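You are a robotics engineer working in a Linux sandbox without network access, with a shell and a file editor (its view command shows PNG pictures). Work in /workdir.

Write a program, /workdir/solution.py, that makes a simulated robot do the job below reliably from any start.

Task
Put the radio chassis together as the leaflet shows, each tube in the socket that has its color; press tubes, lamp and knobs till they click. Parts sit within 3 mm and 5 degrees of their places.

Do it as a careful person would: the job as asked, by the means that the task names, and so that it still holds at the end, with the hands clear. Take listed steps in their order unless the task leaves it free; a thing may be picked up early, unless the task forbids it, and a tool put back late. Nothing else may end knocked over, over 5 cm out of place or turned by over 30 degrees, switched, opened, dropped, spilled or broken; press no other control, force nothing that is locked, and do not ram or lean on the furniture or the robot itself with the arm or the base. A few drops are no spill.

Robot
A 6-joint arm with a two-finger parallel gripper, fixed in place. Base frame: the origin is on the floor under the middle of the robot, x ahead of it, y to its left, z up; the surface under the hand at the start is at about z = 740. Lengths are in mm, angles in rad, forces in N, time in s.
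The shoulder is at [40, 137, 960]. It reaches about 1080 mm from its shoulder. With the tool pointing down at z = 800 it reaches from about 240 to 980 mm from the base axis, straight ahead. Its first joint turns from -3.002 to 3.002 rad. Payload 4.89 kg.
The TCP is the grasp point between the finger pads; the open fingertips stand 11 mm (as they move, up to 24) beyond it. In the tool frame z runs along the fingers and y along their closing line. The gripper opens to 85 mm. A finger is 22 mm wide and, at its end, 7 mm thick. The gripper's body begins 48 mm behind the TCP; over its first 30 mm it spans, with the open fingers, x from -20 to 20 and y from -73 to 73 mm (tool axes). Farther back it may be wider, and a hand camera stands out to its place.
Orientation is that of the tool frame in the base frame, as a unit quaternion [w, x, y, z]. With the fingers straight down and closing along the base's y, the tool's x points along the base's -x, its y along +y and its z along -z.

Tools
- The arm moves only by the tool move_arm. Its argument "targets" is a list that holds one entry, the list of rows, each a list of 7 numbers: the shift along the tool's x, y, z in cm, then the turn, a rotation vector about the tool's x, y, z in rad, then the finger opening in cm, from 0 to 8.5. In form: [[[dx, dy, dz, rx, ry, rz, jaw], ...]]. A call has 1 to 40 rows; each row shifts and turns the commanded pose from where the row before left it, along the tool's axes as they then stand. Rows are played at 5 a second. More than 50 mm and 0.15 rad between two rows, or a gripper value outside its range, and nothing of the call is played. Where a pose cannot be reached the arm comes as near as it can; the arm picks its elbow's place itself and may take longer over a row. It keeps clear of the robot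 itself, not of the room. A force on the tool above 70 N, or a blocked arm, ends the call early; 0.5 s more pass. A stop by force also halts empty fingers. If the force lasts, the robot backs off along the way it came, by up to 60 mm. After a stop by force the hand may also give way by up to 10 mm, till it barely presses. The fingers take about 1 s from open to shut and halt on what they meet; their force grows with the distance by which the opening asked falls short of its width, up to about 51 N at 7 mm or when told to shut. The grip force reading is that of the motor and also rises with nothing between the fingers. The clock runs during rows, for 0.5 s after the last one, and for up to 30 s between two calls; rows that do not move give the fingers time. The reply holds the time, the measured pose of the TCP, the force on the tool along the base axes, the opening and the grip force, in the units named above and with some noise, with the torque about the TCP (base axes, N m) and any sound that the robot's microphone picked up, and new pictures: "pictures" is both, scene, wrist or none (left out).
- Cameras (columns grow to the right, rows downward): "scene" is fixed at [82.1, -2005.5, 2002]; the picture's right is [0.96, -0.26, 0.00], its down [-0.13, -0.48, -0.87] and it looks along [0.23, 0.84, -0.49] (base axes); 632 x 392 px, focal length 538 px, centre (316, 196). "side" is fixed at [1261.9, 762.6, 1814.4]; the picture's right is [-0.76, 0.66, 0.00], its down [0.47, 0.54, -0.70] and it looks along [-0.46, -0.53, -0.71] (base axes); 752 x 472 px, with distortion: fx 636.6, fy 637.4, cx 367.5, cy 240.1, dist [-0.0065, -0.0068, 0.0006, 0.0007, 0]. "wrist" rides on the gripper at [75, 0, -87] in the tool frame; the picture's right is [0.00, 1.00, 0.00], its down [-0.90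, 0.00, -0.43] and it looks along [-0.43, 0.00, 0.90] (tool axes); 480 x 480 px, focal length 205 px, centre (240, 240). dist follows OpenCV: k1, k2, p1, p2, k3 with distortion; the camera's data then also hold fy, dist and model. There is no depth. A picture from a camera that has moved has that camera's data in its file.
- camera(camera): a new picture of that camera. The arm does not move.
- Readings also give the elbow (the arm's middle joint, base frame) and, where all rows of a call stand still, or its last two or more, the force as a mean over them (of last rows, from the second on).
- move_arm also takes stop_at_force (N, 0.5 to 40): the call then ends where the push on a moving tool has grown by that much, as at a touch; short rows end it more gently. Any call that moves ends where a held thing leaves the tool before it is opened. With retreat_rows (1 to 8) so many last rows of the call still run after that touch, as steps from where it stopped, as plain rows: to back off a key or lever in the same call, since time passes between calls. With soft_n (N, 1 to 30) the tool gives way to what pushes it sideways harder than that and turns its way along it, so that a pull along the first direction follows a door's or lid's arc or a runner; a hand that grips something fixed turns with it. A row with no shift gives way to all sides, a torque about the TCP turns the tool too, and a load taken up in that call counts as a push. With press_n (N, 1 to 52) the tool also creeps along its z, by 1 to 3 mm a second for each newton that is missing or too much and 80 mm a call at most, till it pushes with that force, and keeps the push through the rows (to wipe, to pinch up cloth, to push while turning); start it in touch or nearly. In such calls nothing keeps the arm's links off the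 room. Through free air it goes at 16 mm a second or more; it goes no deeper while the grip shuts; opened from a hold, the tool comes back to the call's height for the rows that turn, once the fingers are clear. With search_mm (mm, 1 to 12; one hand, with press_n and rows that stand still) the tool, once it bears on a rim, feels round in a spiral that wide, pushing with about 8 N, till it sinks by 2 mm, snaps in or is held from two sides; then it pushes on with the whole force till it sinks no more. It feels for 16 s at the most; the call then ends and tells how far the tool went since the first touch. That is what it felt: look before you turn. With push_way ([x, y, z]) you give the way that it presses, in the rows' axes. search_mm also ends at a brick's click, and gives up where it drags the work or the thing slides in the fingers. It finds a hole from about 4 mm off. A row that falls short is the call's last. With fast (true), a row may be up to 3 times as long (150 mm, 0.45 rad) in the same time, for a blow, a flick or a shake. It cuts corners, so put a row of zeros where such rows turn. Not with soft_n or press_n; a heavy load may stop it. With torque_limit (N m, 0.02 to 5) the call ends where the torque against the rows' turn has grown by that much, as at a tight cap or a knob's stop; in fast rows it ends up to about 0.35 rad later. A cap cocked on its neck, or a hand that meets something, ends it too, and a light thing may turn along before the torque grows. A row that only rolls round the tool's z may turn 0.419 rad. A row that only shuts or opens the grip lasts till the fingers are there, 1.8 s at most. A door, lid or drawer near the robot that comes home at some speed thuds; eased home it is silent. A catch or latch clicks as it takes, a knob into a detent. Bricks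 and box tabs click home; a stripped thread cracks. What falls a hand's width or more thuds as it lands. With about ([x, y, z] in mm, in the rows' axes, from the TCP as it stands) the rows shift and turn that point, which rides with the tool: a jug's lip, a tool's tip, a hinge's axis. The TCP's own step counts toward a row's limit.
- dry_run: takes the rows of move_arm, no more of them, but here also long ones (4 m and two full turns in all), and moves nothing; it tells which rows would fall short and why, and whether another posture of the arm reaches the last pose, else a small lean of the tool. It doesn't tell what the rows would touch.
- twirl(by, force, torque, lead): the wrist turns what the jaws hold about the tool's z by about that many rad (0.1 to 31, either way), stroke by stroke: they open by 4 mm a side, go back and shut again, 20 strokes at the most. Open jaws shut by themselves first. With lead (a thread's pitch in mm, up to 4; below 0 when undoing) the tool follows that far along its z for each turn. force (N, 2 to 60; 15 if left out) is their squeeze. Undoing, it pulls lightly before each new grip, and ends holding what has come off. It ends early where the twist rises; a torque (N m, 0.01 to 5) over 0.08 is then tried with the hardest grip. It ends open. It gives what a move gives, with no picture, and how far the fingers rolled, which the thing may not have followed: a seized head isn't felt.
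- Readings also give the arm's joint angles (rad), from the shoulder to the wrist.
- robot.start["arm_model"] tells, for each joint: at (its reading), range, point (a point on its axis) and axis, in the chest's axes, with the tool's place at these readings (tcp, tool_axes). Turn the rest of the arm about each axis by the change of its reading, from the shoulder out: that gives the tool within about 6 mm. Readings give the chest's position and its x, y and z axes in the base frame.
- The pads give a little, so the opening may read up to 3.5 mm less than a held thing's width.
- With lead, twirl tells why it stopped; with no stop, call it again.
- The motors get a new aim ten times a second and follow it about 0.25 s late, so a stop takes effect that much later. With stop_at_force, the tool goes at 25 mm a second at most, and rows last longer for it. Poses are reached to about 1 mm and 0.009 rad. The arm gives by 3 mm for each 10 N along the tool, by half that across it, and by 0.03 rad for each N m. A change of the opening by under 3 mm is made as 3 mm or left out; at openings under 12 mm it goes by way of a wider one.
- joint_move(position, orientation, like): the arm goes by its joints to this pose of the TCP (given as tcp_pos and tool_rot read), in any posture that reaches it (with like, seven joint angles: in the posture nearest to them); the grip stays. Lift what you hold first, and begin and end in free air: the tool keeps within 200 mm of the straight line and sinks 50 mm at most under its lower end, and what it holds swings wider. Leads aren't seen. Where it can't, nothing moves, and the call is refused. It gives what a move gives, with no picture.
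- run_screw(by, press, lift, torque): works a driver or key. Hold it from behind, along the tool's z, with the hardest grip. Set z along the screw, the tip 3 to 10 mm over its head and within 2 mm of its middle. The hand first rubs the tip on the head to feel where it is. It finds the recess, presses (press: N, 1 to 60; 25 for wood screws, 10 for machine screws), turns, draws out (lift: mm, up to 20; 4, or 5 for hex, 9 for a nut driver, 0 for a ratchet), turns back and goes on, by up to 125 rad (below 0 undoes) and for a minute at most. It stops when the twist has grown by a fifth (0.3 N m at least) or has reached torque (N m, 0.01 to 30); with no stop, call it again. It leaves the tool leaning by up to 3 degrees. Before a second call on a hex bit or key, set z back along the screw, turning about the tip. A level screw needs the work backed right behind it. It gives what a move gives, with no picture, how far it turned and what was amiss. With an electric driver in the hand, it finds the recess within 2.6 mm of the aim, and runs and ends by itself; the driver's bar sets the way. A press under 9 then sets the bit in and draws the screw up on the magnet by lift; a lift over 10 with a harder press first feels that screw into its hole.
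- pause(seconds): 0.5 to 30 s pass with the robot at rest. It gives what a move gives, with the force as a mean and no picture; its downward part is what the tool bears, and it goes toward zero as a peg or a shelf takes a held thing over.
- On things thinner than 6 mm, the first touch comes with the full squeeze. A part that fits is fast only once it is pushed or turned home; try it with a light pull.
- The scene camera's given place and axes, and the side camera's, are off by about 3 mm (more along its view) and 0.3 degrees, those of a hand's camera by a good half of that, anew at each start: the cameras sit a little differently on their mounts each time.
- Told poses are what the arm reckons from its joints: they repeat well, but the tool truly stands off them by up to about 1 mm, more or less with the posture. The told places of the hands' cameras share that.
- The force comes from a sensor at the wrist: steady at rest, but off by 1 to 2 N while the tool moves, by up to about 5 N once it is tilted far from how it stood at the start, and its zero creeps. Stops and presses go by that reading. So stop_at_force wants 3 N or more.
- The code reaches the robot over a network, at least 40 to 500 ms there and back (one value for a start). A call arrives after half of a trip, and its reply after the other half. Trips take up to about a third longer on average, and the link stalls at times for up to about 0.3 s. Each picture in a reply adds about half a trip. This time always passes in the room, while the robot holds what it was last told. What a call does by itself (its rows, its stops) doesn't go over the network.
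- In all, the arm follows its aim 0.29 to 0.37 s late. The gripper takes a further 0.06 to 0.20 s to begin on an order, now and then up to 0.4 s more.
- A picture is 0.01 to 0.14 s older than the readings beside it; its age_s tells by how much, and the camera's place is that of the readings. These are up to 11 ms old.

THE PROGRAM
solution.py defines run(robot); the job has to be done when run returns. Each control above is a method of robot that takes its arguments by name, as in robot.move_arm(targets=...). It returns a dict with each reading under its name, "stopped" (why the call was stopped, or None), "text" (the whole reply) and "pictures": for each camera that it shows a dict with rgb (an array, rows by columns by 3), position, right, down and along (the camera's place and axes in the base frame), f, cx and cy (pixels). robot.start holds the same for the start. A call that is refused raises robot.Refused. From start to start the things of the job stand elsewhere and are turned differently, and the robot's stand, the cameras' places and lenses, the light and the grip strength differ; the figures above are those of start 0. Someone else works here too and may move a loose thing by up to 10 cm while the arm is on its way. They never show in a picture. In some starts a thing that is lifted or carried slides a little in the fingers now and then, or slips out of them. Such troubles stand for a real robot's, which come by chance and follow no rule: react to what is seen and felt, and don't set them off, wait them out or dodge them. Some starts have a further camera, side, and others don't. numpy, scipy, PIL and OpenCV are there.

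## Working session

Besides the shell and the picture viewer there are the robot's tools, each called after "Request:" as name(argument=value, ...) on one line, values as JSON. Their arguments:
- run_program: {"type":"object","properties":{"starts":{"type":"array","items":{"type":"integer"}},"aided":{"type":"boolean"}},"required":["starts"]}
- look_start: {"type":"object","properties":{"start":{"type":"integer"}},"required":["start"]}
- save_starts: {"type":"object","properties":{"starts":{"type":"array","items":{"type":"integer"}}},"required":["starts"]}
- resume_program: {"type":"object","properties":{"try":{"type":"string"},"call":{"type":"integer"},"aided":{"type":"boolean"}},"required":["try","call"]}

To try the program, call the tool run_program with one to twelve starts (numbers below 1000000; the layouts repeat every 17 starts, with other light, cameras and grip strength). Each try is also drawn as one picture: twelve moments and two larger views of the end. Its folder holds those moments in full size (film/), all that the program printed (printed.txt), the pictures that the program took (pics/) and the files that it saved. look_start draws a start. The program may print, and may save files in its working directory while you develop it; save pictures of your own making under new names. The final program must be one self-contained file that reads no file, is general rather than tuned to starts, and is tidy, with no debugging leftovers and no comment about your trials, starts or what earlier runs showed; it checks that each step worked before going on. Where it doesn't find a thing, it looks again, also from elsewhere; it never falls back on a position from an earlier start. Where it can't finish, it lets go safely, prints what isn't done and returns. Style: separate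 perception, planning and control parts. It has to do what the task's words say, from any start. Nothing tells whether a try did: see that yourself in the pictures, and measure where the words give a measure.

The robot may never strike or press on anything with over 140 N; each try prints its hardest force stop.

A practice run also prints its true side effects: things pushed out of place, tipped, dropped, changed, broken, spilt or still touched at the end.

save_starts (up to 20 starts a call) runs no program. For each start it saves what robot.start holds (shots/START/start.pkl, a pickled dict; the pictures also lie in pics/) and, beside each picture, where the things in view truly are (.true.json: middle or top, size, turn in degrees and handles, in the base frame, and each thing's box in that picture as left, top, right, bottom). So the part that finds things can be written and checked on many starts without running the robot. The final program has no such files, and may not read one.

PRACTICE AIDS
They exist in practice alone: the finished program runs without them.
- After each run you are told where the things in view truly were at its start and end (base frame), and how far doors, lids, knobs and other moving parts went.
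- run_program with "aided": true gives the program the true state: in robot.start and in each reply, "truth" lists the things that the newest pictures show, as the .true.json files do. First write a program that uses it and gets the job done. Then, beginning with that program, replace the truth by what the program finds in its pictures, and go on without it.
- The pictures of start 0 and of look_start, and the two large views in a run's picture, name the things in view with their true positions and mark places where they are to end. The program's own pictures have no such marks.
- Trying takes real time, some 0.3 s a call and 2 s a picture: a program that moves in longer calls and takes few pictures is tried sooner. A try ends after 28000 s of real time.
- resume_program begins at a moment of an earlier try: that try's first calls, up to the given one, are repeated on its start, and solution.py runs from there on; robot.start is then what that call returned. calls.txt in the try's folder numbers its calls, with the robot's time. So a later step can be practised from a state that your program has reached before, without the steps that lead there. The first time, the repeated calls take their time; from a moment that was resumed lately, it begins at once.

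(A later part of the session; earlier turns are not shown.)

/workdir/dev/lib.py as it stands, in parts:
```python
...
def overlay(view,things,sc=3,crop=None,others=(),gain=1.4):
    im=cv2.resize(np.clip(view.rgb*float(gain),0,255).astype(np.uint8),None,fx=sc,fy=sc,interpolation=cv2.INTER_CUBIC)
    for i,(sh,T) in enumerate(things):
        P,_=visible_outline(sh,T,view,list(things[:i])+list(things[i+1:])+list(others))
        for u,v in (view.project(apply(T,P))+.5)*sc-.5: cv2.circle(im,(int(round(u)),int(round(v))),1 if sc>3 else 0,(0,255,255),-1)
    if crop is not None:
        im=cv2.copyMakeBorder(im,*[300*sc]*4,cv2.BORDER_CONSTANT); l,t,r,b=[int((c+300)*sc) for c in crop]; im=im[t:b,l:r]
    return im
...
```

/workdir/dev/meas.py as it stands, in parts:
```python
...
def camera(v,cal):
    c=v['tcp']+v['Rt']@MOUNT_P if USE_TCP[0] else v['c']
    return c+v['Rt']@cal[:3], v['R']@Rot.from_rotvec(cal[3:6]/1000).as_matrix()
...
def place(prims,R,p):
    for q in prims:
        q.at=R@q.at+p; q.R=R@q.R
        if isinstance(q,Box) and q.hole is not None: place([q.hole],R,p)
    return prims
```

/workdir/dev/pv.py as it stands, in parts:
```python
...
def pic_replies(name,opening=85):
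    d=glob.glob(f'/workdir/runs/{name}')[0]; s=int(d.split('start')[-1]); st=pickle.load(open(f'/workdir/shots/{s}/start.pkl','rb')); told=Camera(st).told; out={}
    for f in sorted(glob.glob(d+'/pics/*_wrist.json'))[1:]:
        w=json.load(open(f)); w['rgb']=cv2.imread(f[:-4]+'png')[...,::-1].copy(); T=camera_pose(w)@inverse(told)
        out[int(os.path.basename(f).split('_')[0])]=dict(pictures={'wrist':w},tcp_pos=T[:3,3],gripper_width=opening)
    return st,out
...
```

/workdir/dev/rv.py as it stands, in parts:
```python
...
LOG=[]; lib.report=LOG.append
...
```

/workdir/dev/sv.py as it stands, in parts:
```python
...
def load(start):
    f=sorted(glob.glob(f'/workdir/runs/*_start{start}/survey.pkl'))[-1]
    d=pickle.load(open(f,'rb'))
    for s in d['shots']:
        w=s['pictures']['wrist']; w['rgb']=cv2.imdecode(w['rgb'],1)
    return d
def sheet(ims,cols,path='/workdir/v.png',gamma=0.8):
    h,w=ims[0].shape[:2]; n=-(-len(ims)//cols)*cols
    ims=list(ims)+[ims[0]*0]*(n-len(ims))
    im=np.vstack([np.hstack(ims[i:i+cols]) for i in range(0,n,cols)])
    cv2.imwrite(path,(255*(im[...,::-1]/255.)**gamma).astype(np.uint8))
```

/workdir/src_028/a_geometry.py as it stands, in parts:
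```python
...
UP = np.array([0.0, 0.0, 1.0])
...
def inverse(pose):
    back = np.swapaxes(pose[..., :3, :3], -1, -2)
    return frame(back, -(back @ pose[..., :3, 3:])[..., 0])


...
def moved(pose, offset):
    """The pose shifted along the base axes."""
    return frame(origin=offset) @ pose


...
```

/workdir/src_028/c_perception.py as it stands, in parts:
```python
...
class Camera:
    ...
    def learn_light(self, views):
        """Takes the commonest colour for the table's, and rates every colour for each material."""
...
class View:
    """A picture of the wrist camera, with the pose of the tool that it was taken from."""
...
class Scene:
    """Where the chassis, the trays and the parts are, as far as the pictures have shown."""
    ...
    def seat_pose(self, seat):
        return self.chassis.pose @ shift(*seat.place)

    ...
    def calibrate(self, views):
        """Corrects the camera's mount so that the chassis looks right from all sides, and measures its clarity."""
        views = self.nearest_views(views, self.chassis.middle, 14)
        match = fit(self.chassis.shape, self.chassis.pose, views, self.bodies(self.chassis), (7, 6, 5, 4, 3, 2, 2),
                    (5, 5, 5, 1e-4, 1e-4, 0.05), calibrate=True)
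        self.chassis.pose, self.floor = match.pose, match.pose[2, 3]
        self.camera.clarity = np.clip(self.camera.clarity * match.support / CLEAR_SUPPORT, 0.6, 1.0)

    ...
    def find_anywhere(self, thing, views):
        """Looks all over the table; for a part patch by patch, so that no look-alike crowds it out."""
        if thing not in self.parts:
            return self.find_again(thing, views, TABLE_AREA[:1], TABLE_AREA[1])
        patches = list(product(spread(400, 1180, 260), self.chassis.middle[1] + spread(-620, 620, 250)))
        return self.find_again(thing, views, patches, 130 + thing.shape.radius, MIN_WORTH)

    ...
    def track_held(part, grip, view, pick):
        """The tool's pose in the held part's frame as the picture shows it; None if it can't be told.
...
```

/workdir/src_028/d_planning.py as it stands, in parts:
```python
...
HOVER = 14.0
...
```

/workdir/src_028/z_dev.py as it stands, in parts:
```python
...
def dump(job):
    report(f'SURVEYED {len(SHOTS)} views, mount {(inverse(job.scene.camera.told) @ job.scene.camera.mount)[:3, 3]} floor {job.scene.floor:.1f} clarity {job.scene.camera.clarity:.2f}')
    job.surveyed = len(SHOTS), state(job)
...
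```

```bash
cd /workdir && cat > dev/t80.py <<'EOF'
import json,glob,numpy as np
def cam(run,k):
    w=json.load(open(glob.glob(f'/workdir/runs/*{run}/pics/{k:03d}_wrist.json')[-1])); return w
for run,ks in (('4013',(101,105,107,108,112,160,165,166,172)),('4023',(122,126,127,129,130,134))):
    for k in ks:
        w=cam(run,k); a=np.array(w['along']); d=np.array(w['down']); r=np.array(w['right'])
        s,c=0.43/np.hypot(.43,.9),0.9/np.hypot(.43,.9)
        z=c*a-s*d; x=-s*a-c*d; tcp=np.array(w['position'])-75*x+87*z
        print(run,k,'tcp',tcp.round(1),'tool z from down %.1f'%np.degrees(np.arccos(-z[2])),'closing axis rise %.1f'%np.degrees(np.arcsin(r[2])))
EOF
python dev/t80.py; cat dev/held.py | head -60; sed -n 150,232p src/c_perception.py; grep -n "can" src/b_models.py
```

```text
4013 101 tcp [ 606.2 -224.3  800.9] tool z from down 44.9 closing axis rise -3.0
4013 105 tcp [ 708.2 -155.6  903.6] tool z from down 44.6 closing axis rise 44.4
4013 107 tcp [ 796.2 -123.7  861.8] tool z from down 45.0 closing axis rise -0.0
4013 108 tcp [ 795.2 -124.5  870.6] tool z from down 40.7 closing axis rise 0.1
4013 112 tcp [ 792.8 -153.5  881.6] tool z from down 40.5 closing axis rise -0.4
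4013 160 tcp [802.8 -31.9 845.3] tool z from down 43.0 closing axis rise 2.6
4013 165 tcp [799.6 -87.4 865.4] tool z from down 44.5 closing axis rise -42.9
4013 166 tcp [ 798.1 -104.7  854. ] tool z from down 45.3 closing axis rise -0.3
4013 172 tcp [802.2 -72.6 864.8] tool z from down 43.2 closing axis rise 0.4
4023 122 tcp [ 566.1 -204.1  798.8] tool z from down 45.7 closing axis rise -1.3
4023 126 tcp [ 705.3 -177.8  903.2] tool z from down 40.7 closing axis rise 40.3
4023 127 tcp [ 798.7 -168.4  860.6] tool z from down 45.1 closing axis rise 0.1
4023 129 tcp [ 799.1 -168.   860. ] tool z from down 49.0 closing axis rise 0.1
4023 130 tcp [ 798.8 -169.5  863.3] tool z from down 52.2 closing axis rise -0.2
4023 134 tcp [ 801.4 -201.4  871.7] tool z from down 52.1 closing axis rise -0.3
"""data set of in-hand views"""
from rv import *
import re
def cases(prefixes=('011','012','013')):
    for d in sorted(sum([glob.glob(f'/workdir/runs/{p}_*/views.pkl') for p in prefixes],[])):
        name=d.split('/')[-2]; R=Run(name); L=open(R.dir+'/log.txt').read().split('\n'); first=True
        for i,l in enumerate(L):
            if l.startswith('PLAN'): first=True
            if l.startswith('  held'):
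                k=int(next(x for x in L[i::-1] if x.startswith('    view')).split()[-1]); nxt=next((x.strip() for x in L[i+1:] if re.match(r'\s*(held|TOUCH|DOWN|TROUBLE)',x)),'')
                yield R,name,k,first,l.strip(),nxt
                first=False
if __name__=='__main__':
    n=0
    for R,name,k,first,l,nxt in cases():
        v=[float(x) for x in re.findall(r'-?\d+\.\d*',l)]; n+=1
        if max(map(abs,v[1:4]))>1.5 or max(map(abs,v[4:]))>1.5: print(name[:3],name[9:],k,'F' if first else ' ',re.sub(r'\s+',' ',l[5:]),'|',re.sub(r'\s+',' ',nxt) if not nxt.startswith('held') else '')
    print(n)


def edge_equations(view, points, tangents, pivot, reach):
    """Measures edges. Returns offsets, strengths and the offsets' slopes by body and camera motion."""
    camera = view.pose
    local, direction = apply(inverse(camera), points), rotate(inverse(camera), tangents)
    pixels = view.pixels(local)
    along = view.pixels(local + 0.1 * direction) - pixels
    normals = unit(along)[:, ::-1] * (-1, 1)
    offsets, strengths = view.find_edges(pixels, normals, reach)
    slope = np.c_[normals, -dot(normals, local[:, :2]) / local[:, 2]] * (view.focal / local[:, 2:])
    in_base = rotate(camera, slope)
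    return offsets, strengths, np.c_[in_base, np.cross(points - pivot, in_base), -slope, -np.cross(local, slope)]


def fit(shape, pose, views, others=(), reaches=(4, 3, 2, 2), freedom=(5, 5, 5, 0.3, 0.3, 0.3), axes=np.eye(3),
        fixed=np.zeros(3), calibrate=False):
    """Moves a shape till its edges lie on those in the pictures.

    `freedom` is the expected error of the pose along and about `axes`. Edges that only tell about
    the direction `fixed` count little. With `calibrate` the camera's mount is corrected as well.
    Neighbouring edge points share their errors, so together they count for no more than the
    shape's size warrants.
    """
    basis = np.kron(np.eye(2), axes)
    stiffness = np.zeros((12, 12))
    stiffness[:6, :6] = basis @ np.diag(1 / np.square(freedom)) @ basis.T
    stiffness[6:, 6:] = np.diag(1 / np.square([4, 4, 4, 0.01, 0.01, 0.01])) * (1 if calibrate else 1e12)
    total, outlines = np.zeros(12), []
    for stage, reach in enumerate(reaches):
        if stage in (0, len(reaches) - 2):
            outlines = [(view, *visible_outline(shape, pose, view, others)) for view in views]
        pivot = apply(pose, shape.middle)
        equations = [edge_equations(view, apply(pose, points), rotate(pose, tangents), pivot, reach)
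                     for view, points, tangents in outlines if len(points)]
        if not equations:
            return Match(pose)
        offsets, strengths, slopes = (np.concatenate(column) for column in zip(*equations))
        emphasis = 1 - 0.9 * (unit(slopes[:, :3]) @ fixed) ** 2
        step, trust = np.zeros(12), emphasis * min(1, 0.4 * shape.radius * len(equations) / emphasis.sum())
        for width in np.geomspace(0.6 * reach, max(0.5, 0.25 * reach), 5):
            weights = trust * strengths / (1 + ((offsets - slopes @ step) / width) ** 2) ** 2
            normal = slopes.T @ (slopes * weights[:, None]) + stiffness
            step = np.linalg.solve(normal, slopes.T @ (weights * offsets) - stiffness @ total)
        total += step
        pose = moved(turned(pose, step[3:6], pivot), step[:3])
        if calibrate:
            views[0].camera.mount = views[0].camera.mount @ frame(origin=step[6:9]) @ turn(step[9:])
    support = np.average(strengths * np.exp(-((offsets - slopes @ step) / 0.9) ** 2), weights=emphasis)
    return Match(pose, support / views[0].camera.clarity, emphasis.sum())


def visible_outline(shape, pose, view, others):
    eye = apply(inverse(pose), view.pose[:3, 3])
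    points, tangents = shape.outline(eye)
    sideways = length(np.cross(unit(eye - points), tangents)) > 0.25
    points, tangents = points[sideways], tangents[sideways]
    seen = view.sees(apply(pose, points), [(shape, pose), *others])
    return points[seen], tangents[seen]


def own_colour(materials, rise):
    """Which faces show their material's colour. Bright metal mirrors the table unless its normal rises."""
    return (materials != 'mirror') | (rise > 0.5)


def colour_agreement(shape, pose, views, others):
    """How well the pictures show each of a shape's materials where the pose puts it (0: by chance)."""
    pick = np.random.default_rng(0).permutation(len(shape.points))[:500]
    points, normals, colours = apply(pose, shape.points[pick]), rotate(pose, shape.normals[pick]), shape.colours[pick]
    ratings = {}
    for view in views:
        seen = dot(normals, unit(view.pose[:3, 3] - points)) > 0.35
        seen[seen] = view.sees(points[seen], [(shape, pose), *others])
        for name in set(colours[seen]):
            these = seen & (colours == name)
            likeness = view.likeness(points[these], name) * own_colour(name, normals[these, 2])
            ratings.setdefault(name, []).extend(likeness)
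    weights = [np.sqrt(len(values)) for values in ratings.values()]
    return np.average([np.mean(values) for values in ratings.values()], weights=weights) if ratings else 0.0


class ColourVolume:
99:def can_shape():
183:    `colour` is the material that marks it out, `rests` are the ways in which it can stand or lie,
185:    `grasps` are fit for mounting it. `pinches` are all the places where two pads can hold it, each
281:def can():
282:    return Thing('coil can', can_shape(), 'copper', tilts(0, 90), 4,
340:    return [dial_plate(), speaker(), can(), can(), capacitor(),
350:            + [Seat('coil can', (*place, DECK), 8) for place in CAN_FRAMES],
```

```bash
cd /workdir && sed -n '/^class Planner/,$p' src/d_planning.py
```

```text
class Planner:
    """Chooses grasps, viewpoints and routes that are within reach and clear of everything known."""

    def __init__(self, scene, start):
        self.scene, self.kinematics = scene, Kinematics(start)

    def obstacles(self, *without):
        return Obstacles(self.scene, self.kinematics, *without)

    def part_for(self, seat):
        """The loose part to take for a seat: rather one that gave no trouble, lies on the chassis or stands upright."""
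        def rank(part):
            return part.failures - 2 * self.scene.is_stray(part) - (0 if part.pose is None else 0.5 * part.pose[2, 2])

        return min((part for part in self.scene.loose_parts() if part.name == seat.name), key=rank)

    @staticmethod
    def spins(part, pose):
        """The poses in which the part is the same; for a round one, one of them has y level."""
        if part.symmetry:
            return pose @ about(Z, np.arange(part.symmetry) * 2 * np.pi / part.symmetry)
        return pose @ about(Z, np.arctan2(pose[2, 1], pose[2, 0] + 1e-9) + np.arange(24) * np.pi / 12)

    def stance(self, tools, width, obstacles, lift, plays, shunned=()):
        """The best of these poses for taking or leaving a part. `plays` pairs spare openings with costs."""
        lean = np.arccos(np.clip(-tools[:, 2, 2], -1, 1))
        if lean.min() > MAX_LEAN:
            return Stance(np.inf)
        costs = 0.25 * lean ** 2 + 3 * tools[:, 2, 1] ** 2 * (np.abs(tools[:, 2, 1]) > 0.55)
        for failed in shunned:
            costs += 3 * alike(failed, tools, 9, 0.35)
        costs = costs + np.maximum.reduce([self.kinematics.strain(poses) for poses in
                                           (tools, backed_off(tools), moved(tools, lift * UP))])
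        best = Stance(np.inf)
        for k in np.argsort(costs):
            if costs[k] >= best.cost or lean[k] > MAX_LEAN:
                continue
            shut = obstacles.clearance(tools[k:k + 1], width)[0]
            if shut > 1.2:
                shut = min(shut, obstacles.clearance(moved(tools[k], np.outer([10, 25, lift], UP)), width).min())
            for play, drawback in plays if shut > 1.2 else ():
                opening = min(width + play, FULL_OPENING)
                approach = backed_off(tools[k], np.array([0, 12, 28, BACK_OFF]))
                gap = min(shut, obstacles.clearance(approach, opening).min())
                cost = costs[k] + drawback + 1.5 * max(1 - gap / 6, 0) ** 2 + 0.1 * (1 - gap / ROOM)
                if gap > 1.2 and cost < best.cost:
                    best = Stance(cost, tools[k], opening)
                if gap >= shut:
                    break
        return best

    def placement(self, part, grip, width, target, seat, obstacles):
        """The best stance in which to leave a part that is held with this grip at a target."""
        lift = seat.depth + HOVER if seat else LIFT
        return self.stance(self.spins(part, target) @ grip, width, obstacles, lift, ((7, 0),))

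    def corrected(self, stance, part, grip, width, target, seat):
        """The stance adapted to a new grip and target. Where room is short, a slight tilt is let pass."""
        obstacles, pose = self.obstacles(part), stance.tool @ inverse(grip)
        goal = part.spun_like(target, pose)
        tools = [goal @ grip]
        if length(rotation_vector(inverse(goal) @ pose)) < 0.06:
            tools.append(moved(stance.tool, (goal - pose)[:3, 3]))
        for tool in tools:
            if obstacles.clearance(tool[None], stance.opening)[0] > 0.3 and self.kinematics.reaches(tool, SLACK / 2):
                return replace(stance, tool=tool)
        return self.placement(part, grip, width, target, seat, obstacles)

    def picker(self, part, pose, obstacles):
        """A function that gives the best stance for taking a part in this pose with a grasp."""
        sources, plays = self.spins(part, pose), ((16, 0), (10, 0.2), (6, 0.6))

        @lru_cache(None)
        def pick(grasp):
            return self.stance(sources @ grasp.tool, grasp.width, obstacles, LIFT, plays, part.shunned)

        return pick

    def transfer(self, part, choices, picker, target, seat, obstacles, bound=np.inf):
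        """The best way to move a part to a target with one of these grasps; None if all cost `bound` or more."""
        best = None
        for grasp in sorted(choices, key=lambda grasp: grasp.cost):
            cost = grasp.cost if seat else 0.4 * grasp.cost
            if cost >= bound:
                break
            pick = picker(grasp)
            if cost + pick.cost < bound:
                place = self.placement(part, grasp.tool, grasp.width, target, seat, obstacles)
                if cost + pick.cost + place.cost < bound:
                    bound = cost + pick.cost + place.cost
                    best = Transfer(bound, grasp.width, pick, place, target, seat)
        return best

    def staging_spot(self, obstacles):
        """The roomiest place on the table between the trays and the chassis, or else amid all things."""
        scene = self.scene
        fixtures = scene.things(*scene.parts)
        corners = np.array([thing.pose[:2, 3] for thing in (fixtures if len(fixtures) > 2 else scene.things())])
        spots = np.random.default_rng(0).dirichlet(np.full(len(corners), 3 / len(corners)), 300) @ corners
        return np.append(spots[np.argmax(cKDTree(obstacles.points[:, :2]).query(spots)[0])], scene.floor)

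    def staging_poses(self, part, obstacles, rests=None):
        """Poses on the free table in several directions: in these rests, or else in those that are easy to take."""
        spot, poses = self.staging_spot(obstacles), []
        for rest in rests or part.rests[1 if part.name in ('lamp', 'speaker') else 0:2]:
            turns = part.symmetry if abs(rest[2, 2]) > 0.999 else 1
            headings = spread(0, 2 * np.pi / turns, 1.05 if turns == 1 else 0.5) if turns else [0.0]
            poses += [moved(part.grounded(about(Z, heading) @ rest), spot) for heading in headings]
        return poses

    def first_transfer(self, part, pose, seat, obstacles, stages, bound=np.inf):
        """The first move on the cheapest way to the seat that passes one pose of each stage at most."""
        picker = self.picker(part, pose, obstacles)
        best = self.transfer(part, part.grasps, picker, self.scene.seat_pose(seat), seat, obstacles, bound)
        for rest in stages[0] if stages else ():
            left = (best.cost if best else bound) - REGRASP_COST
            first = self.transfer(part, part.grasps, picker, rest, None, obstacles, left)
            onward = first and self.first_transfer(part, rest, seat, obstacles, stages[1:], left - first.cost)
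            if onward:
                best = replace(first, cost=first.cost + onward.cost + REGRASP_COST)
        return best

    def removal(self, part, *ignored):
        """A move of a part to the free table by any grip that there is room for; or None."""
        obstacles, choices, best = self.obstacles(part, *ignored), makeshift_grasps(part), None
        picker = self.picker(part, part.pose, obstacles)
        for rests, lift in ((part.rests, 0), ([part.pose], 7)):
            for rest in [] if best else self.staging_poses(part, obstacles, rests):
                bound = best.cost if best else np.inf
                best = self.transfer(part, choices, picker, moved(rest, lift * UP), None, obstacles, bound) or best
        return best

    def next_transfer(self, part, seat):
        """The next move on the way of a part to its seat, or None."""
        obstacles = self.obstacles(part)
        easy, every = (self.staging_poses(part, obstacles, rests) for rests in (None, part.rests))
        best = (self.first_transfer(part, part.pose, seat, obstacles, [easy])
                or self.first_transfer(part, part.pose, seat, obstacles, [every, easy]))
        if best and best.pick.cost < 3:
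            return best
        removal = self.removal(part)
        return removal if removal and (not best or removal.pick.cost < best.pick.cost - 1.5) else best

    def way_to_table(self, part, grip, width):
        """The best way to put a held part down, or None."""
        obstacles = self.obstacles(part)
        for rests in (None, part.rests, [part.pose]):
            places = [(self.placement(part, grip, width, rest, None, obstacles), rest)
                      for rest in self.staging_poses(part, obstacles, rests)]
            place, rest = min(places, key=lambda entry: entry[0].cost)
            if place.tool is not None:
                return Transfer(place.cost, width, None, place, rest)
        return None

    def clearing(self, part):
        """The part, or else a neighbour that hems it in, with a move to the free table; or None.

        A seated neighbour is taken only if it lifts out easily and the part can then be gripped.
        """
        if removal := self.removal(part):
            return part, removal
        scene = self.scene
        fast = [seat.part for seat in scene.seats if seat.clicks or seat.depth > LIFT / 3]
        gaps = {other: length(other.middle - part.middle) - other.shape.radius
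                for other in scene.things(part, scene.chassis, *scene.trays, *fast)}
        for other in sorted(gaps, key=gaps.get)[:4]:
            helps = gaps[other] < 80 and (other in scene.loose_parts() or self.removal(part, other))
            if helps and (removal := self.removal(other)):
                return other, removal
        return None

    def lift(self, part, tool, width):
        """The step by which to lift a part: straight up, unless something hangs over it."""
        obstacles, back = self.obstacles(part), inverse(part.pose)
        points = apply(back, obstacles.points[length(obstacles.points - part.middle) < part.shape.radius + 1.5 * LIFT])

        def cost(step):
            swept = part.shape.blocks(points, np.tile(rotate(back, -step), (len(points), 1)), 0.3)
            cramped = obstacles.clearance(moved(tool, np.outer(np.linspace(0.15, 1, 7), step)), width).min() < 0.5
            return swept.sum() + 50 * cramped + 0.3 * length(step[:2])

        return min(LIFT * np.vstack([UP] + [UP + slant * circle(1, 1) for slant in (0.4, 0.9)]), key=cost)

    def pressing(self, part):
        """The stance in which the shut fingertips lie on top of a part."""
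        heart = apply(part.pose, (part.shape.cloud[:, 2].max() - 8) * Z)
        tools = [frame(origin=heart) @ about(Z, heading) @ about(Y, lean) @ DOWN @ shift(z=-8 - finger_reach(0))
                 for heading in np.arange(24) * np.pi / 12 for lean in (0, 0.15, 0.3, 0.45)]
        return self.stance(np.array(tools), 0, self.obstacles(part), HOVER, ((0, 0),))

    def overview(self, height, spacing):
        """Poses in arcs at a height over the table, from which the camera covers all of it."""
        poses = []
        for k, radius in enumerate(spread(490, 930, spacing)):
            for angle in spread(-1.05, 0.8, 1.3 * spacing / radius)[::1 if k % 2 else -1]:
                on_table = about(Z, angle) @ shift(radius, 0, self.scene.floor) @ DOWN
                poses.append(self.raised(on_table, self.scene.floor + height))
        return poses

    def viewpoint(self, point, heading, slant, distance=210):
        """A free pose of the tool, as near as can be to one whose camera looks at the point that way."""
        changes = np.array(list(product((0, 0.4, -0.4, 0.9, -0.9, 1.5, -1.5, 2.3, -2.3, 3.1), (0, 0.15, 0.3, 0.5),
                                        (0, 25, 55, 100))))
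        headings, slants, distances = (changes + (heading, slant, distance)).T
        tools = about(Z, headings) @ about(Y, 0.3 - slants) @ DOWN
        sight = rotate(about(Z, headings) @ about(Y, -slants), -UP)
        tools = moved(tools, point - distances[:, None] * sight - rotate(tools, self.scene.camera.mount[:3, 3]))
        costs = self.kinematics.strain(tools) + np.abs(changes) @ (1, 2, 0.01)
        obstacles, lowest = self.obstacles(), self.scene.floor + CARRY_HEIGHT + 15
        for k in np.argsort(costs)[:np.isfinite(costs).sum()]:
            if tools[k, 2, 3] > lowest and obstacles.clearance(tools[k:k + 1], FULL_OPENING)[0] >= ROOM:
                return tools[k]
        return None

    def raised(self, tool, height):
        """The pose brought up to this height, and drawn toward the robot as far as the arm's reach demands."""
        inward = unit((self.kinematics.base - tool[:3, 3]) * (1, 1, 0))
        poses = moved(tool, max(height - tool[2, 3], 0) * UP + np.outer(np.arange(0, 200, 8), inward))
        return poses[np.argmax(self.kinematics.reaches(poses, SLACK / 2))]

    def route(self, start, goal, opening, held=None, grip=None):
        """Poses from start to goal, if need be by way of a pose nearer to the robot; or None."""
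        direct = self.arch(start, goal, opening, held, grip)
        if direct is not None or not self.kinematics.reaches(goal, SLACK):
            return direct
        halfway = (start + goal)[:3, 3] / 2
        nearer = halfway + 0.12 * (self.kinematics.base - halfway) * (1, 1, 0)
        via = self.raised(frame(self.kinematics.upright(goal)[:3, :3], nearer), self.scene.floor + 220)
        legs = [self.arch(a, b, opening, held, grip) for a, b in ((start, via), (via, goal))]
        return None if any(leg is None for leg in legs) else np.concatenate(legs)

    def arch(self, start, goal, opening, held, grip):
        """Poses that rise from start, pass over everything and come down to goal; or None."""
        obstacles = self.obstacles(held)
        load = apply(inverse(grip), held.shape.cloud[::3]) if held else None
        lowest = np.vstack([[[0, 0, 25]], load]) if held else np.array([[0, 0, 25]])
        hang = max(-rotate(pose, lowest)[:, 2].min() for pose in (start, goal))
        short = length(goal[:3, 3] - start[:3, 3]) < 60
        for height in self.scene.floor + hang + np.arange(30 if short else CARRY_HEIGHT, 300, 15):
            first, last = self.raised(start, height), self.raised(goal, height)
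            legs = [self.kinematics.between(a, b) for a, b in ((start, first), (first, last), (last, goal))]
            if not all(self.kinematics.reaches(leg[:-1], SLACK).all() for leg in legs[1:]):
                continue
            gaps = [obstacles.clearance(leg, opening, carried).min() for leg, carried in zip(legs, (None, load, load))]
            if gaps[1] >= ROOM - 2 and min(gaps) > 0.5:
                return np.concatenate([leg for leg in legs if not np.allclose(leg[0], leg[-1], atol=1e-5)] or legs[-1:])
        return None
```

Request:
save_starts(starts=[4013,4023])

```text
shots/4013: start.pkl, pics/000_scene.true.json, pics/000_wrist.true.json, pics/000_side.true.json
shots/4023: start.pkl, pics/000_scene.true.json, pics/000_wrist.true.json, pics/000_side.true.json
```

```bash
cd /workdir && sed -n 95,112p src/b_models.py; sed -n 175,345p src/b_models.py; sed -n 1,30p src/d_planning.py; cat dev/rv.py; cat dev/show.py | head -40
```

```text
    return Shape(lathe((0, radius), (15.2, radius, 'bakelite', False), (17, radius - 1.7, 'bakelite', False))
                 + [Cone((15.5, 17.6), cap, 'brass', rims=(False, True))], 3)


def can_shape():
    return Shape([Box((-13.3, -13.3, 0.6), (13.3, 13.3, 59.2), 'copper'),
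                  Cone((58.5, 60.4), 3.8, 'hole', rims=(False, True))], 3.5, 2.2)


def speaker_shape():
    at, face = shift(z=37) @ about(Y, np.pi / 2), (True, False)
    return Shape([Box((-2.4, -40.75, 0), (2.4, 40.75, 84), 'board'), Cone((-2.6, -1), 33, 'gasket', 29, at, face),
                  Cone((-2.6, -1), 29, 'paper', 7.3, at, (False, False)), Cone((-2.6, -1), 7.3, 'gasket', 0, at, face),
                  Cone((2.4, 16.7), (31, 13.6), 'steel', at=at), Cone((16.7, 28.3), 12.2, 'iron', at=at)])


def dial_shape():
    return Shape([Box((-25, -88, 0), (25, 88, 5), 'ivory'), Box((7, -83, 4), (21, 83, 5.2), 'scale')]
    contrast: tuple
    bar: float


@dataclass(eq=False)
class Thing:
    """Something on the table.

    `colour` is the material that marks it out, `rests` are the ways in which it can stand or lie,
    and `symmetry` tells in how many turns about its z axis it is the same (0 if it is round).
    `grasps` are fit for mounting it. `pinches` are all the places where two pads can hold it, each
    a width and a pose whose y axis is the closing line. On a thin thing the fingers `sink` deeper than
    they are planned to, as they may brush what it lies on. `shunned` are poses of the tool that failed.
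    """
    name: str
    shape: Shape
    colour: str
    rests: list
    symmetry: int = 1
    grasps: list = field(default_factory=list)
    pinches: list = field(default_factory=list)
    sink: float = 0.0
    mark: Mark = None
    shunned: list = field(default_factory=list)
    pose: np.ndarray = None
    lost_at: np.ndarray = None
    clicked: bool = False
    presses: int = 0
    failures: int = 0

    @property
    def middle(self):
        return apply(self.pose, self.shape.middle)

    def lose(self):
        """Forgets the pose, but not the place where the thing was last."""
        if self.pose is not None:
            self.lost_at, self.pose = self.middle, None

    def grounded(self, pose):
        """`pose`, shifted so that the thing rests on the plane z = 0 with its middle over the origin."""
        lowest = apply(pose, self.shape.cloud)[:, 2].min()
        return moved(pose, -apply(pose, self.shape.middle) * (1, 1, 0) - lowest * UP)

    def flipped(self, pose):
        """`pose`, turned end for end."""
        return pose @ shift(z=2 * self.shape.middle[2]) @ about(Y, np.pi)

    def spun_like(self, pose, model):
        """`pose`, turned about its own z axis as near to `model` as the thing's symmetry allows."""
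        between = inverse(pose) @ model
        angle = np.arctan2(between[1, 0] - between[0, 1], between[0, 0] + between[1, 1])
        if self.symmetry:
            angle = round(angle * self.symmetry / (2 * np.pi)) * 2 * np.pi / self.symmetry
        return pose @ about(Z, angle)


@dataclass(eq=False)
class Seat:
    """Where a part belongs: its foot in the chassis frame, and how far it slides in from above.

    `nudges` are the offsets along the chassis with which it is tried in turn. They are for a part
    that would swing in the fingers if the hand felt round for the hole.
    """
    name: str
    place: tuple
    depth: float
    clicks: bool = False
    nudges: tuple = (0, 0, 0)
    part: Thing = None
    failures: int = 0

    @property
    def done(self):
        return self.part is not None and (self.part.clicked or not self.clicks)


def tilts(*degrees):
    return list(about(Y, np.radians(degrees)))


LEANS = (0, 15, -15, 30, -30, 45, -45, 60, -60, 75, -75, 90, -90, 105, -105, 120, 135, 150)
CROSSWISE = (60, 75, -75, 90, -90, 105, -105, 120)
BOTH_WAYS = np.eye(4), about(Z, np.pi)
ALONG_X, ALONG_Z = about(Z, np.pi / 2), about(X, np.pi / 2)


def pinches(width, x=(0,), y=(0,), z=(0,), closing=np.eye(4)):
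    return [(width, shift(*place) @ closing) for place in product(x, y, z)]


def tube(colour, height, radius, belly, neck):
    return Thing(colour + ' tube', tube_shape(colour, height, radius, belly, neck), colour, tilts(0, 89), 0,
                 grasps(2 * radius, [shift(z=np.mean(belly))], LEANS, (4, 7, 11, 16), (0, 4, -4))
                 + grasps(25, [shift(z=12)], CROSSWISE, (4, 8), cost=4),
                 pinches(2 * radius, z=belly) + pinches(25, z=(3, 10, 18)) + pinches(24, z=[neck[0] + 2])
                 + pinches(height, z=[height / 2] if height < 80 else [], closing=ALONG_Z))


def capacitor():
    return Thing('capacitor', capacitor_shape(), 'blue', tilts(0, 90), 0,
                 grasps(21, [shift(z=50)], LEANS, (4, 7, 11, 14), (0, 4, -4))
                 + grasps(21, [shift(z=33), shift(z=16)], CROSSWISE, (4, 7), cost=1),
                 pinches(21, z=range(3, 64, 12)) + pinches(65.5, x=(0, 6), z=[32.75], closing=ALONG_Z))


def can():
    return Thing('coil can', can_shape(), 'copper', tilts(0, 90), 4,
                 grasps(28, [shift(z=44), shift(z=50)], LEANS, (4, 7, 11, 14))
                 + grasps(28, [shift(z=z) for z in (33, 22, 12)], CROSSWISE, (4, 9), cost=1),
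                 pinches(28, x=(-9, 0, 9), z=range(4, 60, 13)) + pinches(60, x=(-9, 0, 9), z=[30], closing=ALONG_Z),
                 mark=Mark(8.5, (-1, 0.3, -0.6), 0.22))


def shield():
    return Thing('shield', shield_shape(), 'rim', tilts(0, 90, 12), 0,
                 grasps(40, [shift(z=47)], LEANS, (6, 12))
                 + grasps(40, [shift(z=29), shift(z=12)], CROSSWISE, (6,), cost=1),
                 pinches(40, z=range(3, 58, 13)) + pinches(58, x=[18], z=[29], closing=ALONG_Z)
                 + pinches(6.3, y=[17.4], z=(5, 53)))


def lamp():
    endwise = [shift(z=15) @ ALONG_Z @ way for way in BOTH_WAYS]
    return Thing('lamp', lamp_shape(), 'amber', tilts(0, 90), 0,
                 grasps(13.6, [shift(z=20)], LEANS, (2, 3.5, 5, 7), (0, 5, -5, 8, -8))
                 + grasps(30, endwise, (0,), (3, 4.5), (0, 4, -4, 8, -8), cost=5),
                 pinches(13.6, z=(16, 24)) + pinches(9, z=(2, 6)) + pinches(30, x=(0, 2), z=[15], closing=ALONG_Z))


def knob(name, radius, cap):
    return Thing(name, knob_shape(radius, cap), 'bakelite', tilts(0, 90, 20, 180), 0,
                 grasps(2 * radius, [shift(z=9), shift(z=5)], LEANS, (2, 4, 6.5)),
                 pinches(2 * radius, z=(3, 8, 13)) + pinches(17.3, x=(0, radius - 5), z=[8.7], closing=ALONG_Z),
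                 mark=Mark(0.75 * radius, (0, -1, 0.4), 0.15))


def dial_plate():
    spots = [shift(y=y, z=2.5) @ ALONG_X @ way for y in (0, 15, -15, 30, -30) for way in BOTH_WAYS]
    return Thing('dial plate', dial_shape(), 'ivory', tilts(0), 1, grasps(50, spots, (0, 15, -15), (-0.7, 1.8, 4.3)),
                 [(width, spot @ way) for way in (np.eye(4), about(X, np.pi)) for width, spot in
                  pinches(50, y=range(-80, 81, 20), z=[3], closing=ALONG_X)
                  + pinches(5, x=(-17, 17), y=range(-80, 81, 40), z=[2.5], closing=ALONG_Z)], sink=2.7)


def speaker():
    corners = [shift(y=30 * side, z=75) @ about(X, -side * angle) @ ALONG_X @ way
               for angle, side, way in product((0.5, 0.8, 1.05, 1.3), (-1, 1), BOTH_WAYS)]
    magnet = shift(25.5, 0, 37)
    holds = (grasps(4.8, [shift(z=77) @ ALONG_X @ way for way in BOTH_WAYS], (0,), (6.5,))
             + grasps(4.8, corners, (0,), (6,), cost=3)
             + grasps(81.5, [shift(z=z) @ way for z in (56, 64, 48) for way in BOTH_WAYS],
                      (0, 30, -30, 50, -50, 60, -60, 70, -70, 80, -80, 105, -105), (6, 10), cost=1.5)
             + grasps(24.4, [magnet], (45, 60), (1,), cost=8)
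             + grasps(24.4, [magnet @ BOTH_WAYS[1]], (-45, -60), (1,), cost=8))
    spots = (pinches(4.8, y=(-33, 0, 33), z=(7, 77), closing=ALONG_X) + pinches(81.5, z=(10, 42, 74))
             + pinches(31, x=[12.9], z=[37], closing=ALONG_X)
             + [(24.4, magnet @ about(X, angle)) for angle in np.arange(6) * np.pi / 6])
    on_side = list(about(Y, np.pi / 2) @ about(Z, np.radians([42, -42])))
    return Thing('speaker', speaker_shape(), 'board', tilts(0, 44, 90, 127, -90) + on_side, 1, holds,
                 [(width, spot @ way) for way in (np.eye(4), about(X, np.pi)) for width, spot in spots])


def kit():
    """The loose parts, the easiest to tell first."""
    return [dial_plate(), speaker(), can(), can(), capacitor(),
            tube('red', 78, 14.5, (41.6, 56), (65.9, 11.6)), tube('green', 66.4, 13.2, (36, 43.5), (53.7, 12)),
            tube('gold', 78, 14.5, (41.6, 56), (65.9, 11.6)), tube('white', 86, 17.6, (44, 63), (74, 11.7)),
            tube('black', 90, 18.9, (46.5, 66.8), (78, 11.9)), lamp(), knob('large knob', 15.9, 8.15),
            knob('small knob', 12.4, 6.25), knob('small knob', 12.4, 6.25), shield(), shield()]

# ======================================================================================
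# Planning
# ======================================================================================

BACK_OFF = 45.0
LIFT = 35.0
HOVER = 14.0
ROOM = 12.0
CARRY_HEIGHT = 105.0
MAX_LEAN = 1.45
REGRASP_COST = 1.5
LOWEST_ANGLES, HIGHEST_ANGLES = np.array([-2.0, -1.5, -0.91, -2.95]), np.array([2.0, 1.5, 1.3, 2.95])
SLACK = 0.05


class Kinematics:
    """The arm's joint angles in closed form, in the posture that it starts in."""

    def __init__(self, start):
        model = start['arm_model']
        points, axes = np.array(model['point']), np.array(model['axis'])
        self.base = points[0] + start['chest position']
        self.upper, self.fore = (length(np.cross(points[b] - points[a], axes[1])) for a, b in ((1, 3), (3, 4)))
        self.side = dot(points[5] - points[0], axes[1])
        self.wrist = abs(dot(points[6] - points[5], axes[5]))
        self.hand = dot(model['tcp'] - points[5], axes[6])

    def solve(self, tools):
        """Returns the angles (turret, pitch, swing, roll) that make up the tools' orientations,
        the elbow's bend, and points along the wrist and the forearm."""
"""helpers for recorded runs"""
from lib import *
import lib
LOG=[]; lib.report=LOG.append
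CLAR={518:.7,308:.77,324:.85,329:.85,333:.9}
class Run:
    def __init__(s,name):
        s.dir=sorted(glob.glob(f'/workdir/runs/{name}' if '_' in str(name) else f'/workdir/runs/*_start{name}'))[-1]
        s.d=d=pickle.load(open(s.dir+'/views.pkl','rb')); s.start=d['start']; s.sc=Scene(s.start); s.cache={}; s.n=len(d['shots'])
        s.sc.camera.learn_light([s.view(k) for k in range(9)])
    def view(s,k):
        if k not in s.cache:
            r=dict(s.d['shots'][k]); w=dict(r['pictures']['wrist']); w['rgb']=cv2.imdecode(w['rgb'],1); r['pictures']={'wrist':w}; s.cache[k]=View(r,s.sc.camera)
        return s.cache[k]
    def at(s,k):
        st=s.d['surveyed'][1] if k=='s' else s.d['end'] if k=='e' else s.d['shots'][k]['state']; sc=s.sc
        sc.camera.mount=st['mount'].copy(); sc.camera.clarity=st.get('clarity',CLAR.get(int(s.dir.split('start')[-1]),1.0)); sc.floor=st['floor']; sc.leaflet.pose=st.get('leaflet')
        for x,p in zip((sc.chassis,*sc.trays,*sc.parts),st['poses']): x.pose=p
        for x,i in zip(sc.seats,st['seats']): x.part=None if i is None else sc.parts[i]
        s.held=None if st['held'] is None else sc.parts[st['held']]; s.grip=st['grip']
        return sc
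    def part(s,name,i=0): return [p for p in s.sc.parts if name in p.name][i]
    def crop(s,k,c,half=60,px=300,model=True,after=1):
        sc=s.at(min(k+after,s.n-1)); v=s.view(k); u=v.project(c).astype(int); h=int(min(230,half*205/apply(inverse(v.pose),c)[2]))
        return cv2.resize(overlay(v,sc.bodies() if model else [],4,(u[0]-h,u[1]-h,u[0]+h,u[1]+h)),(px,px),interpolation=cv2.INTER_AREA)
"""show.py run:part:k,k,k ... : crops round a part"""
from rv import *
ims=[]
for a in sys.argv[1:]:
    name,pn,ks=a.split(':'); r=Run(name); ks=list(map(int,ks.split(','))); r.at(min(ks[-1]+1,r.n-1)); p=r.part(pn.rstrip('01'),int(pn[-1]) if pn[-1] in '01' else 0); c=p.middle if p.pose is not None else p.lost_at
    print(name,describe(p),'chassis frame',apply(inverse(r.sc.chassis.pose),c),'leaflet',None if r.sc.leaflet.pose is None else apply(inverse(r.sc.leaflet.pose),c))
    print([t for t in r.d['shots'][ks[-1]].get('truth',[]) if pn.split()[0].rstrip('01') in t['name']])
    for k in ks:
        try: ims.append(r.crop(k,c,110,380))
        except Exception: ims.append(np.zeros((380,380,3),np.uint8))
sheet(ims,4)
```

```bash
cd /workdir && sed -n '/^def grasps/,/^$/p' src/b_models.py; cat > dev/t81.py <<'EOF'
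"""replay of the in-hand tracking of the leaning cans"""
from pv import *
out=[]
for name,n,pre,ks,seatk in (('030_start4013',None,101,(105,107,108),1),('029_start4023',None,122,(126,127,129,130),1)):
    st,R=pic_replies(name); keys=sorted(R)
    sc=Scene(st); V=[View(R[k],sc.camera) for k in keys[:16]]
    sc.camera.learn_light(V[:9]); sc.find_anywhere(sc.chassis,V[:9]); sc.calibrate(V)
    can=[p for p in sc.parts if p.name=='coil can'][0]; seat=[s for s in sc.seats if s.name=='coil can' and s.place[1]>0][0]
    for k in ks: R[k]['gripper_width']=26.5
    hover=View(R[ks[1]],sc.camera)
    pose=moved(sc.seat_pose(seat),(seat.depth+HOVER)*UP); grip=inverse(pose)@hover.tool; pick=View(R[pre],sc.camera).tool
    print(name,'clarity',sc.camera.clarity,'grip',grip[:3,3])
    pickle.dump((sc.camera,sc.chassis.pose,grip,pick,{k:R[k] for k in ks}),open(f'/workdir/dev/can_{name[-4:]}.pkl','wb'))
    for chain in (False,True):
        g=grip
        for k in ks[1 if chain else 0:]:
            v=View(R[k],sc.camera); g2=sc.track_held(can,g,v,pick); print(' ',k,'chained' if chain else 'fresh',LOG[-1])
            if not chain:
                for gg in (g,g2): out.append(cv2.resize(overlay(v,[(can.shape,v.tool@inverse(gg))],6,(190,225,290,345)),(300,360),interpolation=cv2.INTER_AREA))
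            if chain: g=g2
sheet(out,6)
EOF
cd dev && python t81.py
```

```text
def grasps(width, spots, leans, depths, offsets=(0,), cost=0.0):
    """Grasps that close along the y axes of `spots`, lean about them, and reach `depths` beyond them."""
    found = []
    for (rank, spot), lean, depth, offset in product(enumerate(spots), leans, depths, offsets):
        tool = spot @ about(Y, np.radians(lean)) @ DOWN @ shift(offset, 0, depth - finger_reach(width))
        drawbacks = (lean / (45 if lean > 0 else 38)) ** 2 + 0.5 * (1 - depth / max(depths)) + 0.06 * abs(offset)
        found.append(Grasp(tool, width, cost + 0.1 * rank + drawbacks))
    return found

030_start4013 clarity 0.8059441237162506 grip [  0.99 -14.22  57.41]
  105 fresh   held coil can 0.98 n30 foot [ 2.5 -0.   1.4] deg [-0.   4.5 -0. ]
  107 fresh   held coil can 1.06 n29 foot [-2.1 -0.   9.3] deg [-0.   4.4  0. ]
  108 fresh   held coil can 0.95 n29 foot [-2.2 -0.   2.2] deg [-0.   0.6  0. ]
  107 chained   held coil can 1.06 n29 foot [-2.1 -0.   9.3] deg [-0.   4.4  0. ]
  108 chained   held coil can 1.09 n29 foot [-0. -0. -0.] deg [-0.   0.1  0. ]
029_start4023 clarity 0.9806017559516127 grip [  0.05 -14.35  56.75]
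  126 fresh   held coil can 0.56 n31 foot [-0.5 -0.  -0.4] deg [-0.  -0.4  0. ]
  127 fresh   held coil can 0.76 n31 foot [-3.7 -0.  -2.7] deg [-0.  -4.1  0. ]
  129 fresh   held coil can 0.63 n31 foot [-2.2 -0.   2.2] deg [-0.  -0.1  0. ]
  130 fresh   held coil can 0.83 n30 foot [-6.1 -0.   6.7] deg [-0.  -0.2  0. ]
  127 chained   held coil can 0.76 n31 foot [-3.7 -0.  -2.7] deg [-0.  -4.1  0. ]
  129 chained   held coil can 0.85 n30 foot [-4.3 -0.   0.5] deg [-0.  -2.9  0. ]
  130 chained   held coil can 0.81 n30 foot [-1.7 -0.  -2. ] deg [-0.  -2.5  0. ]
```

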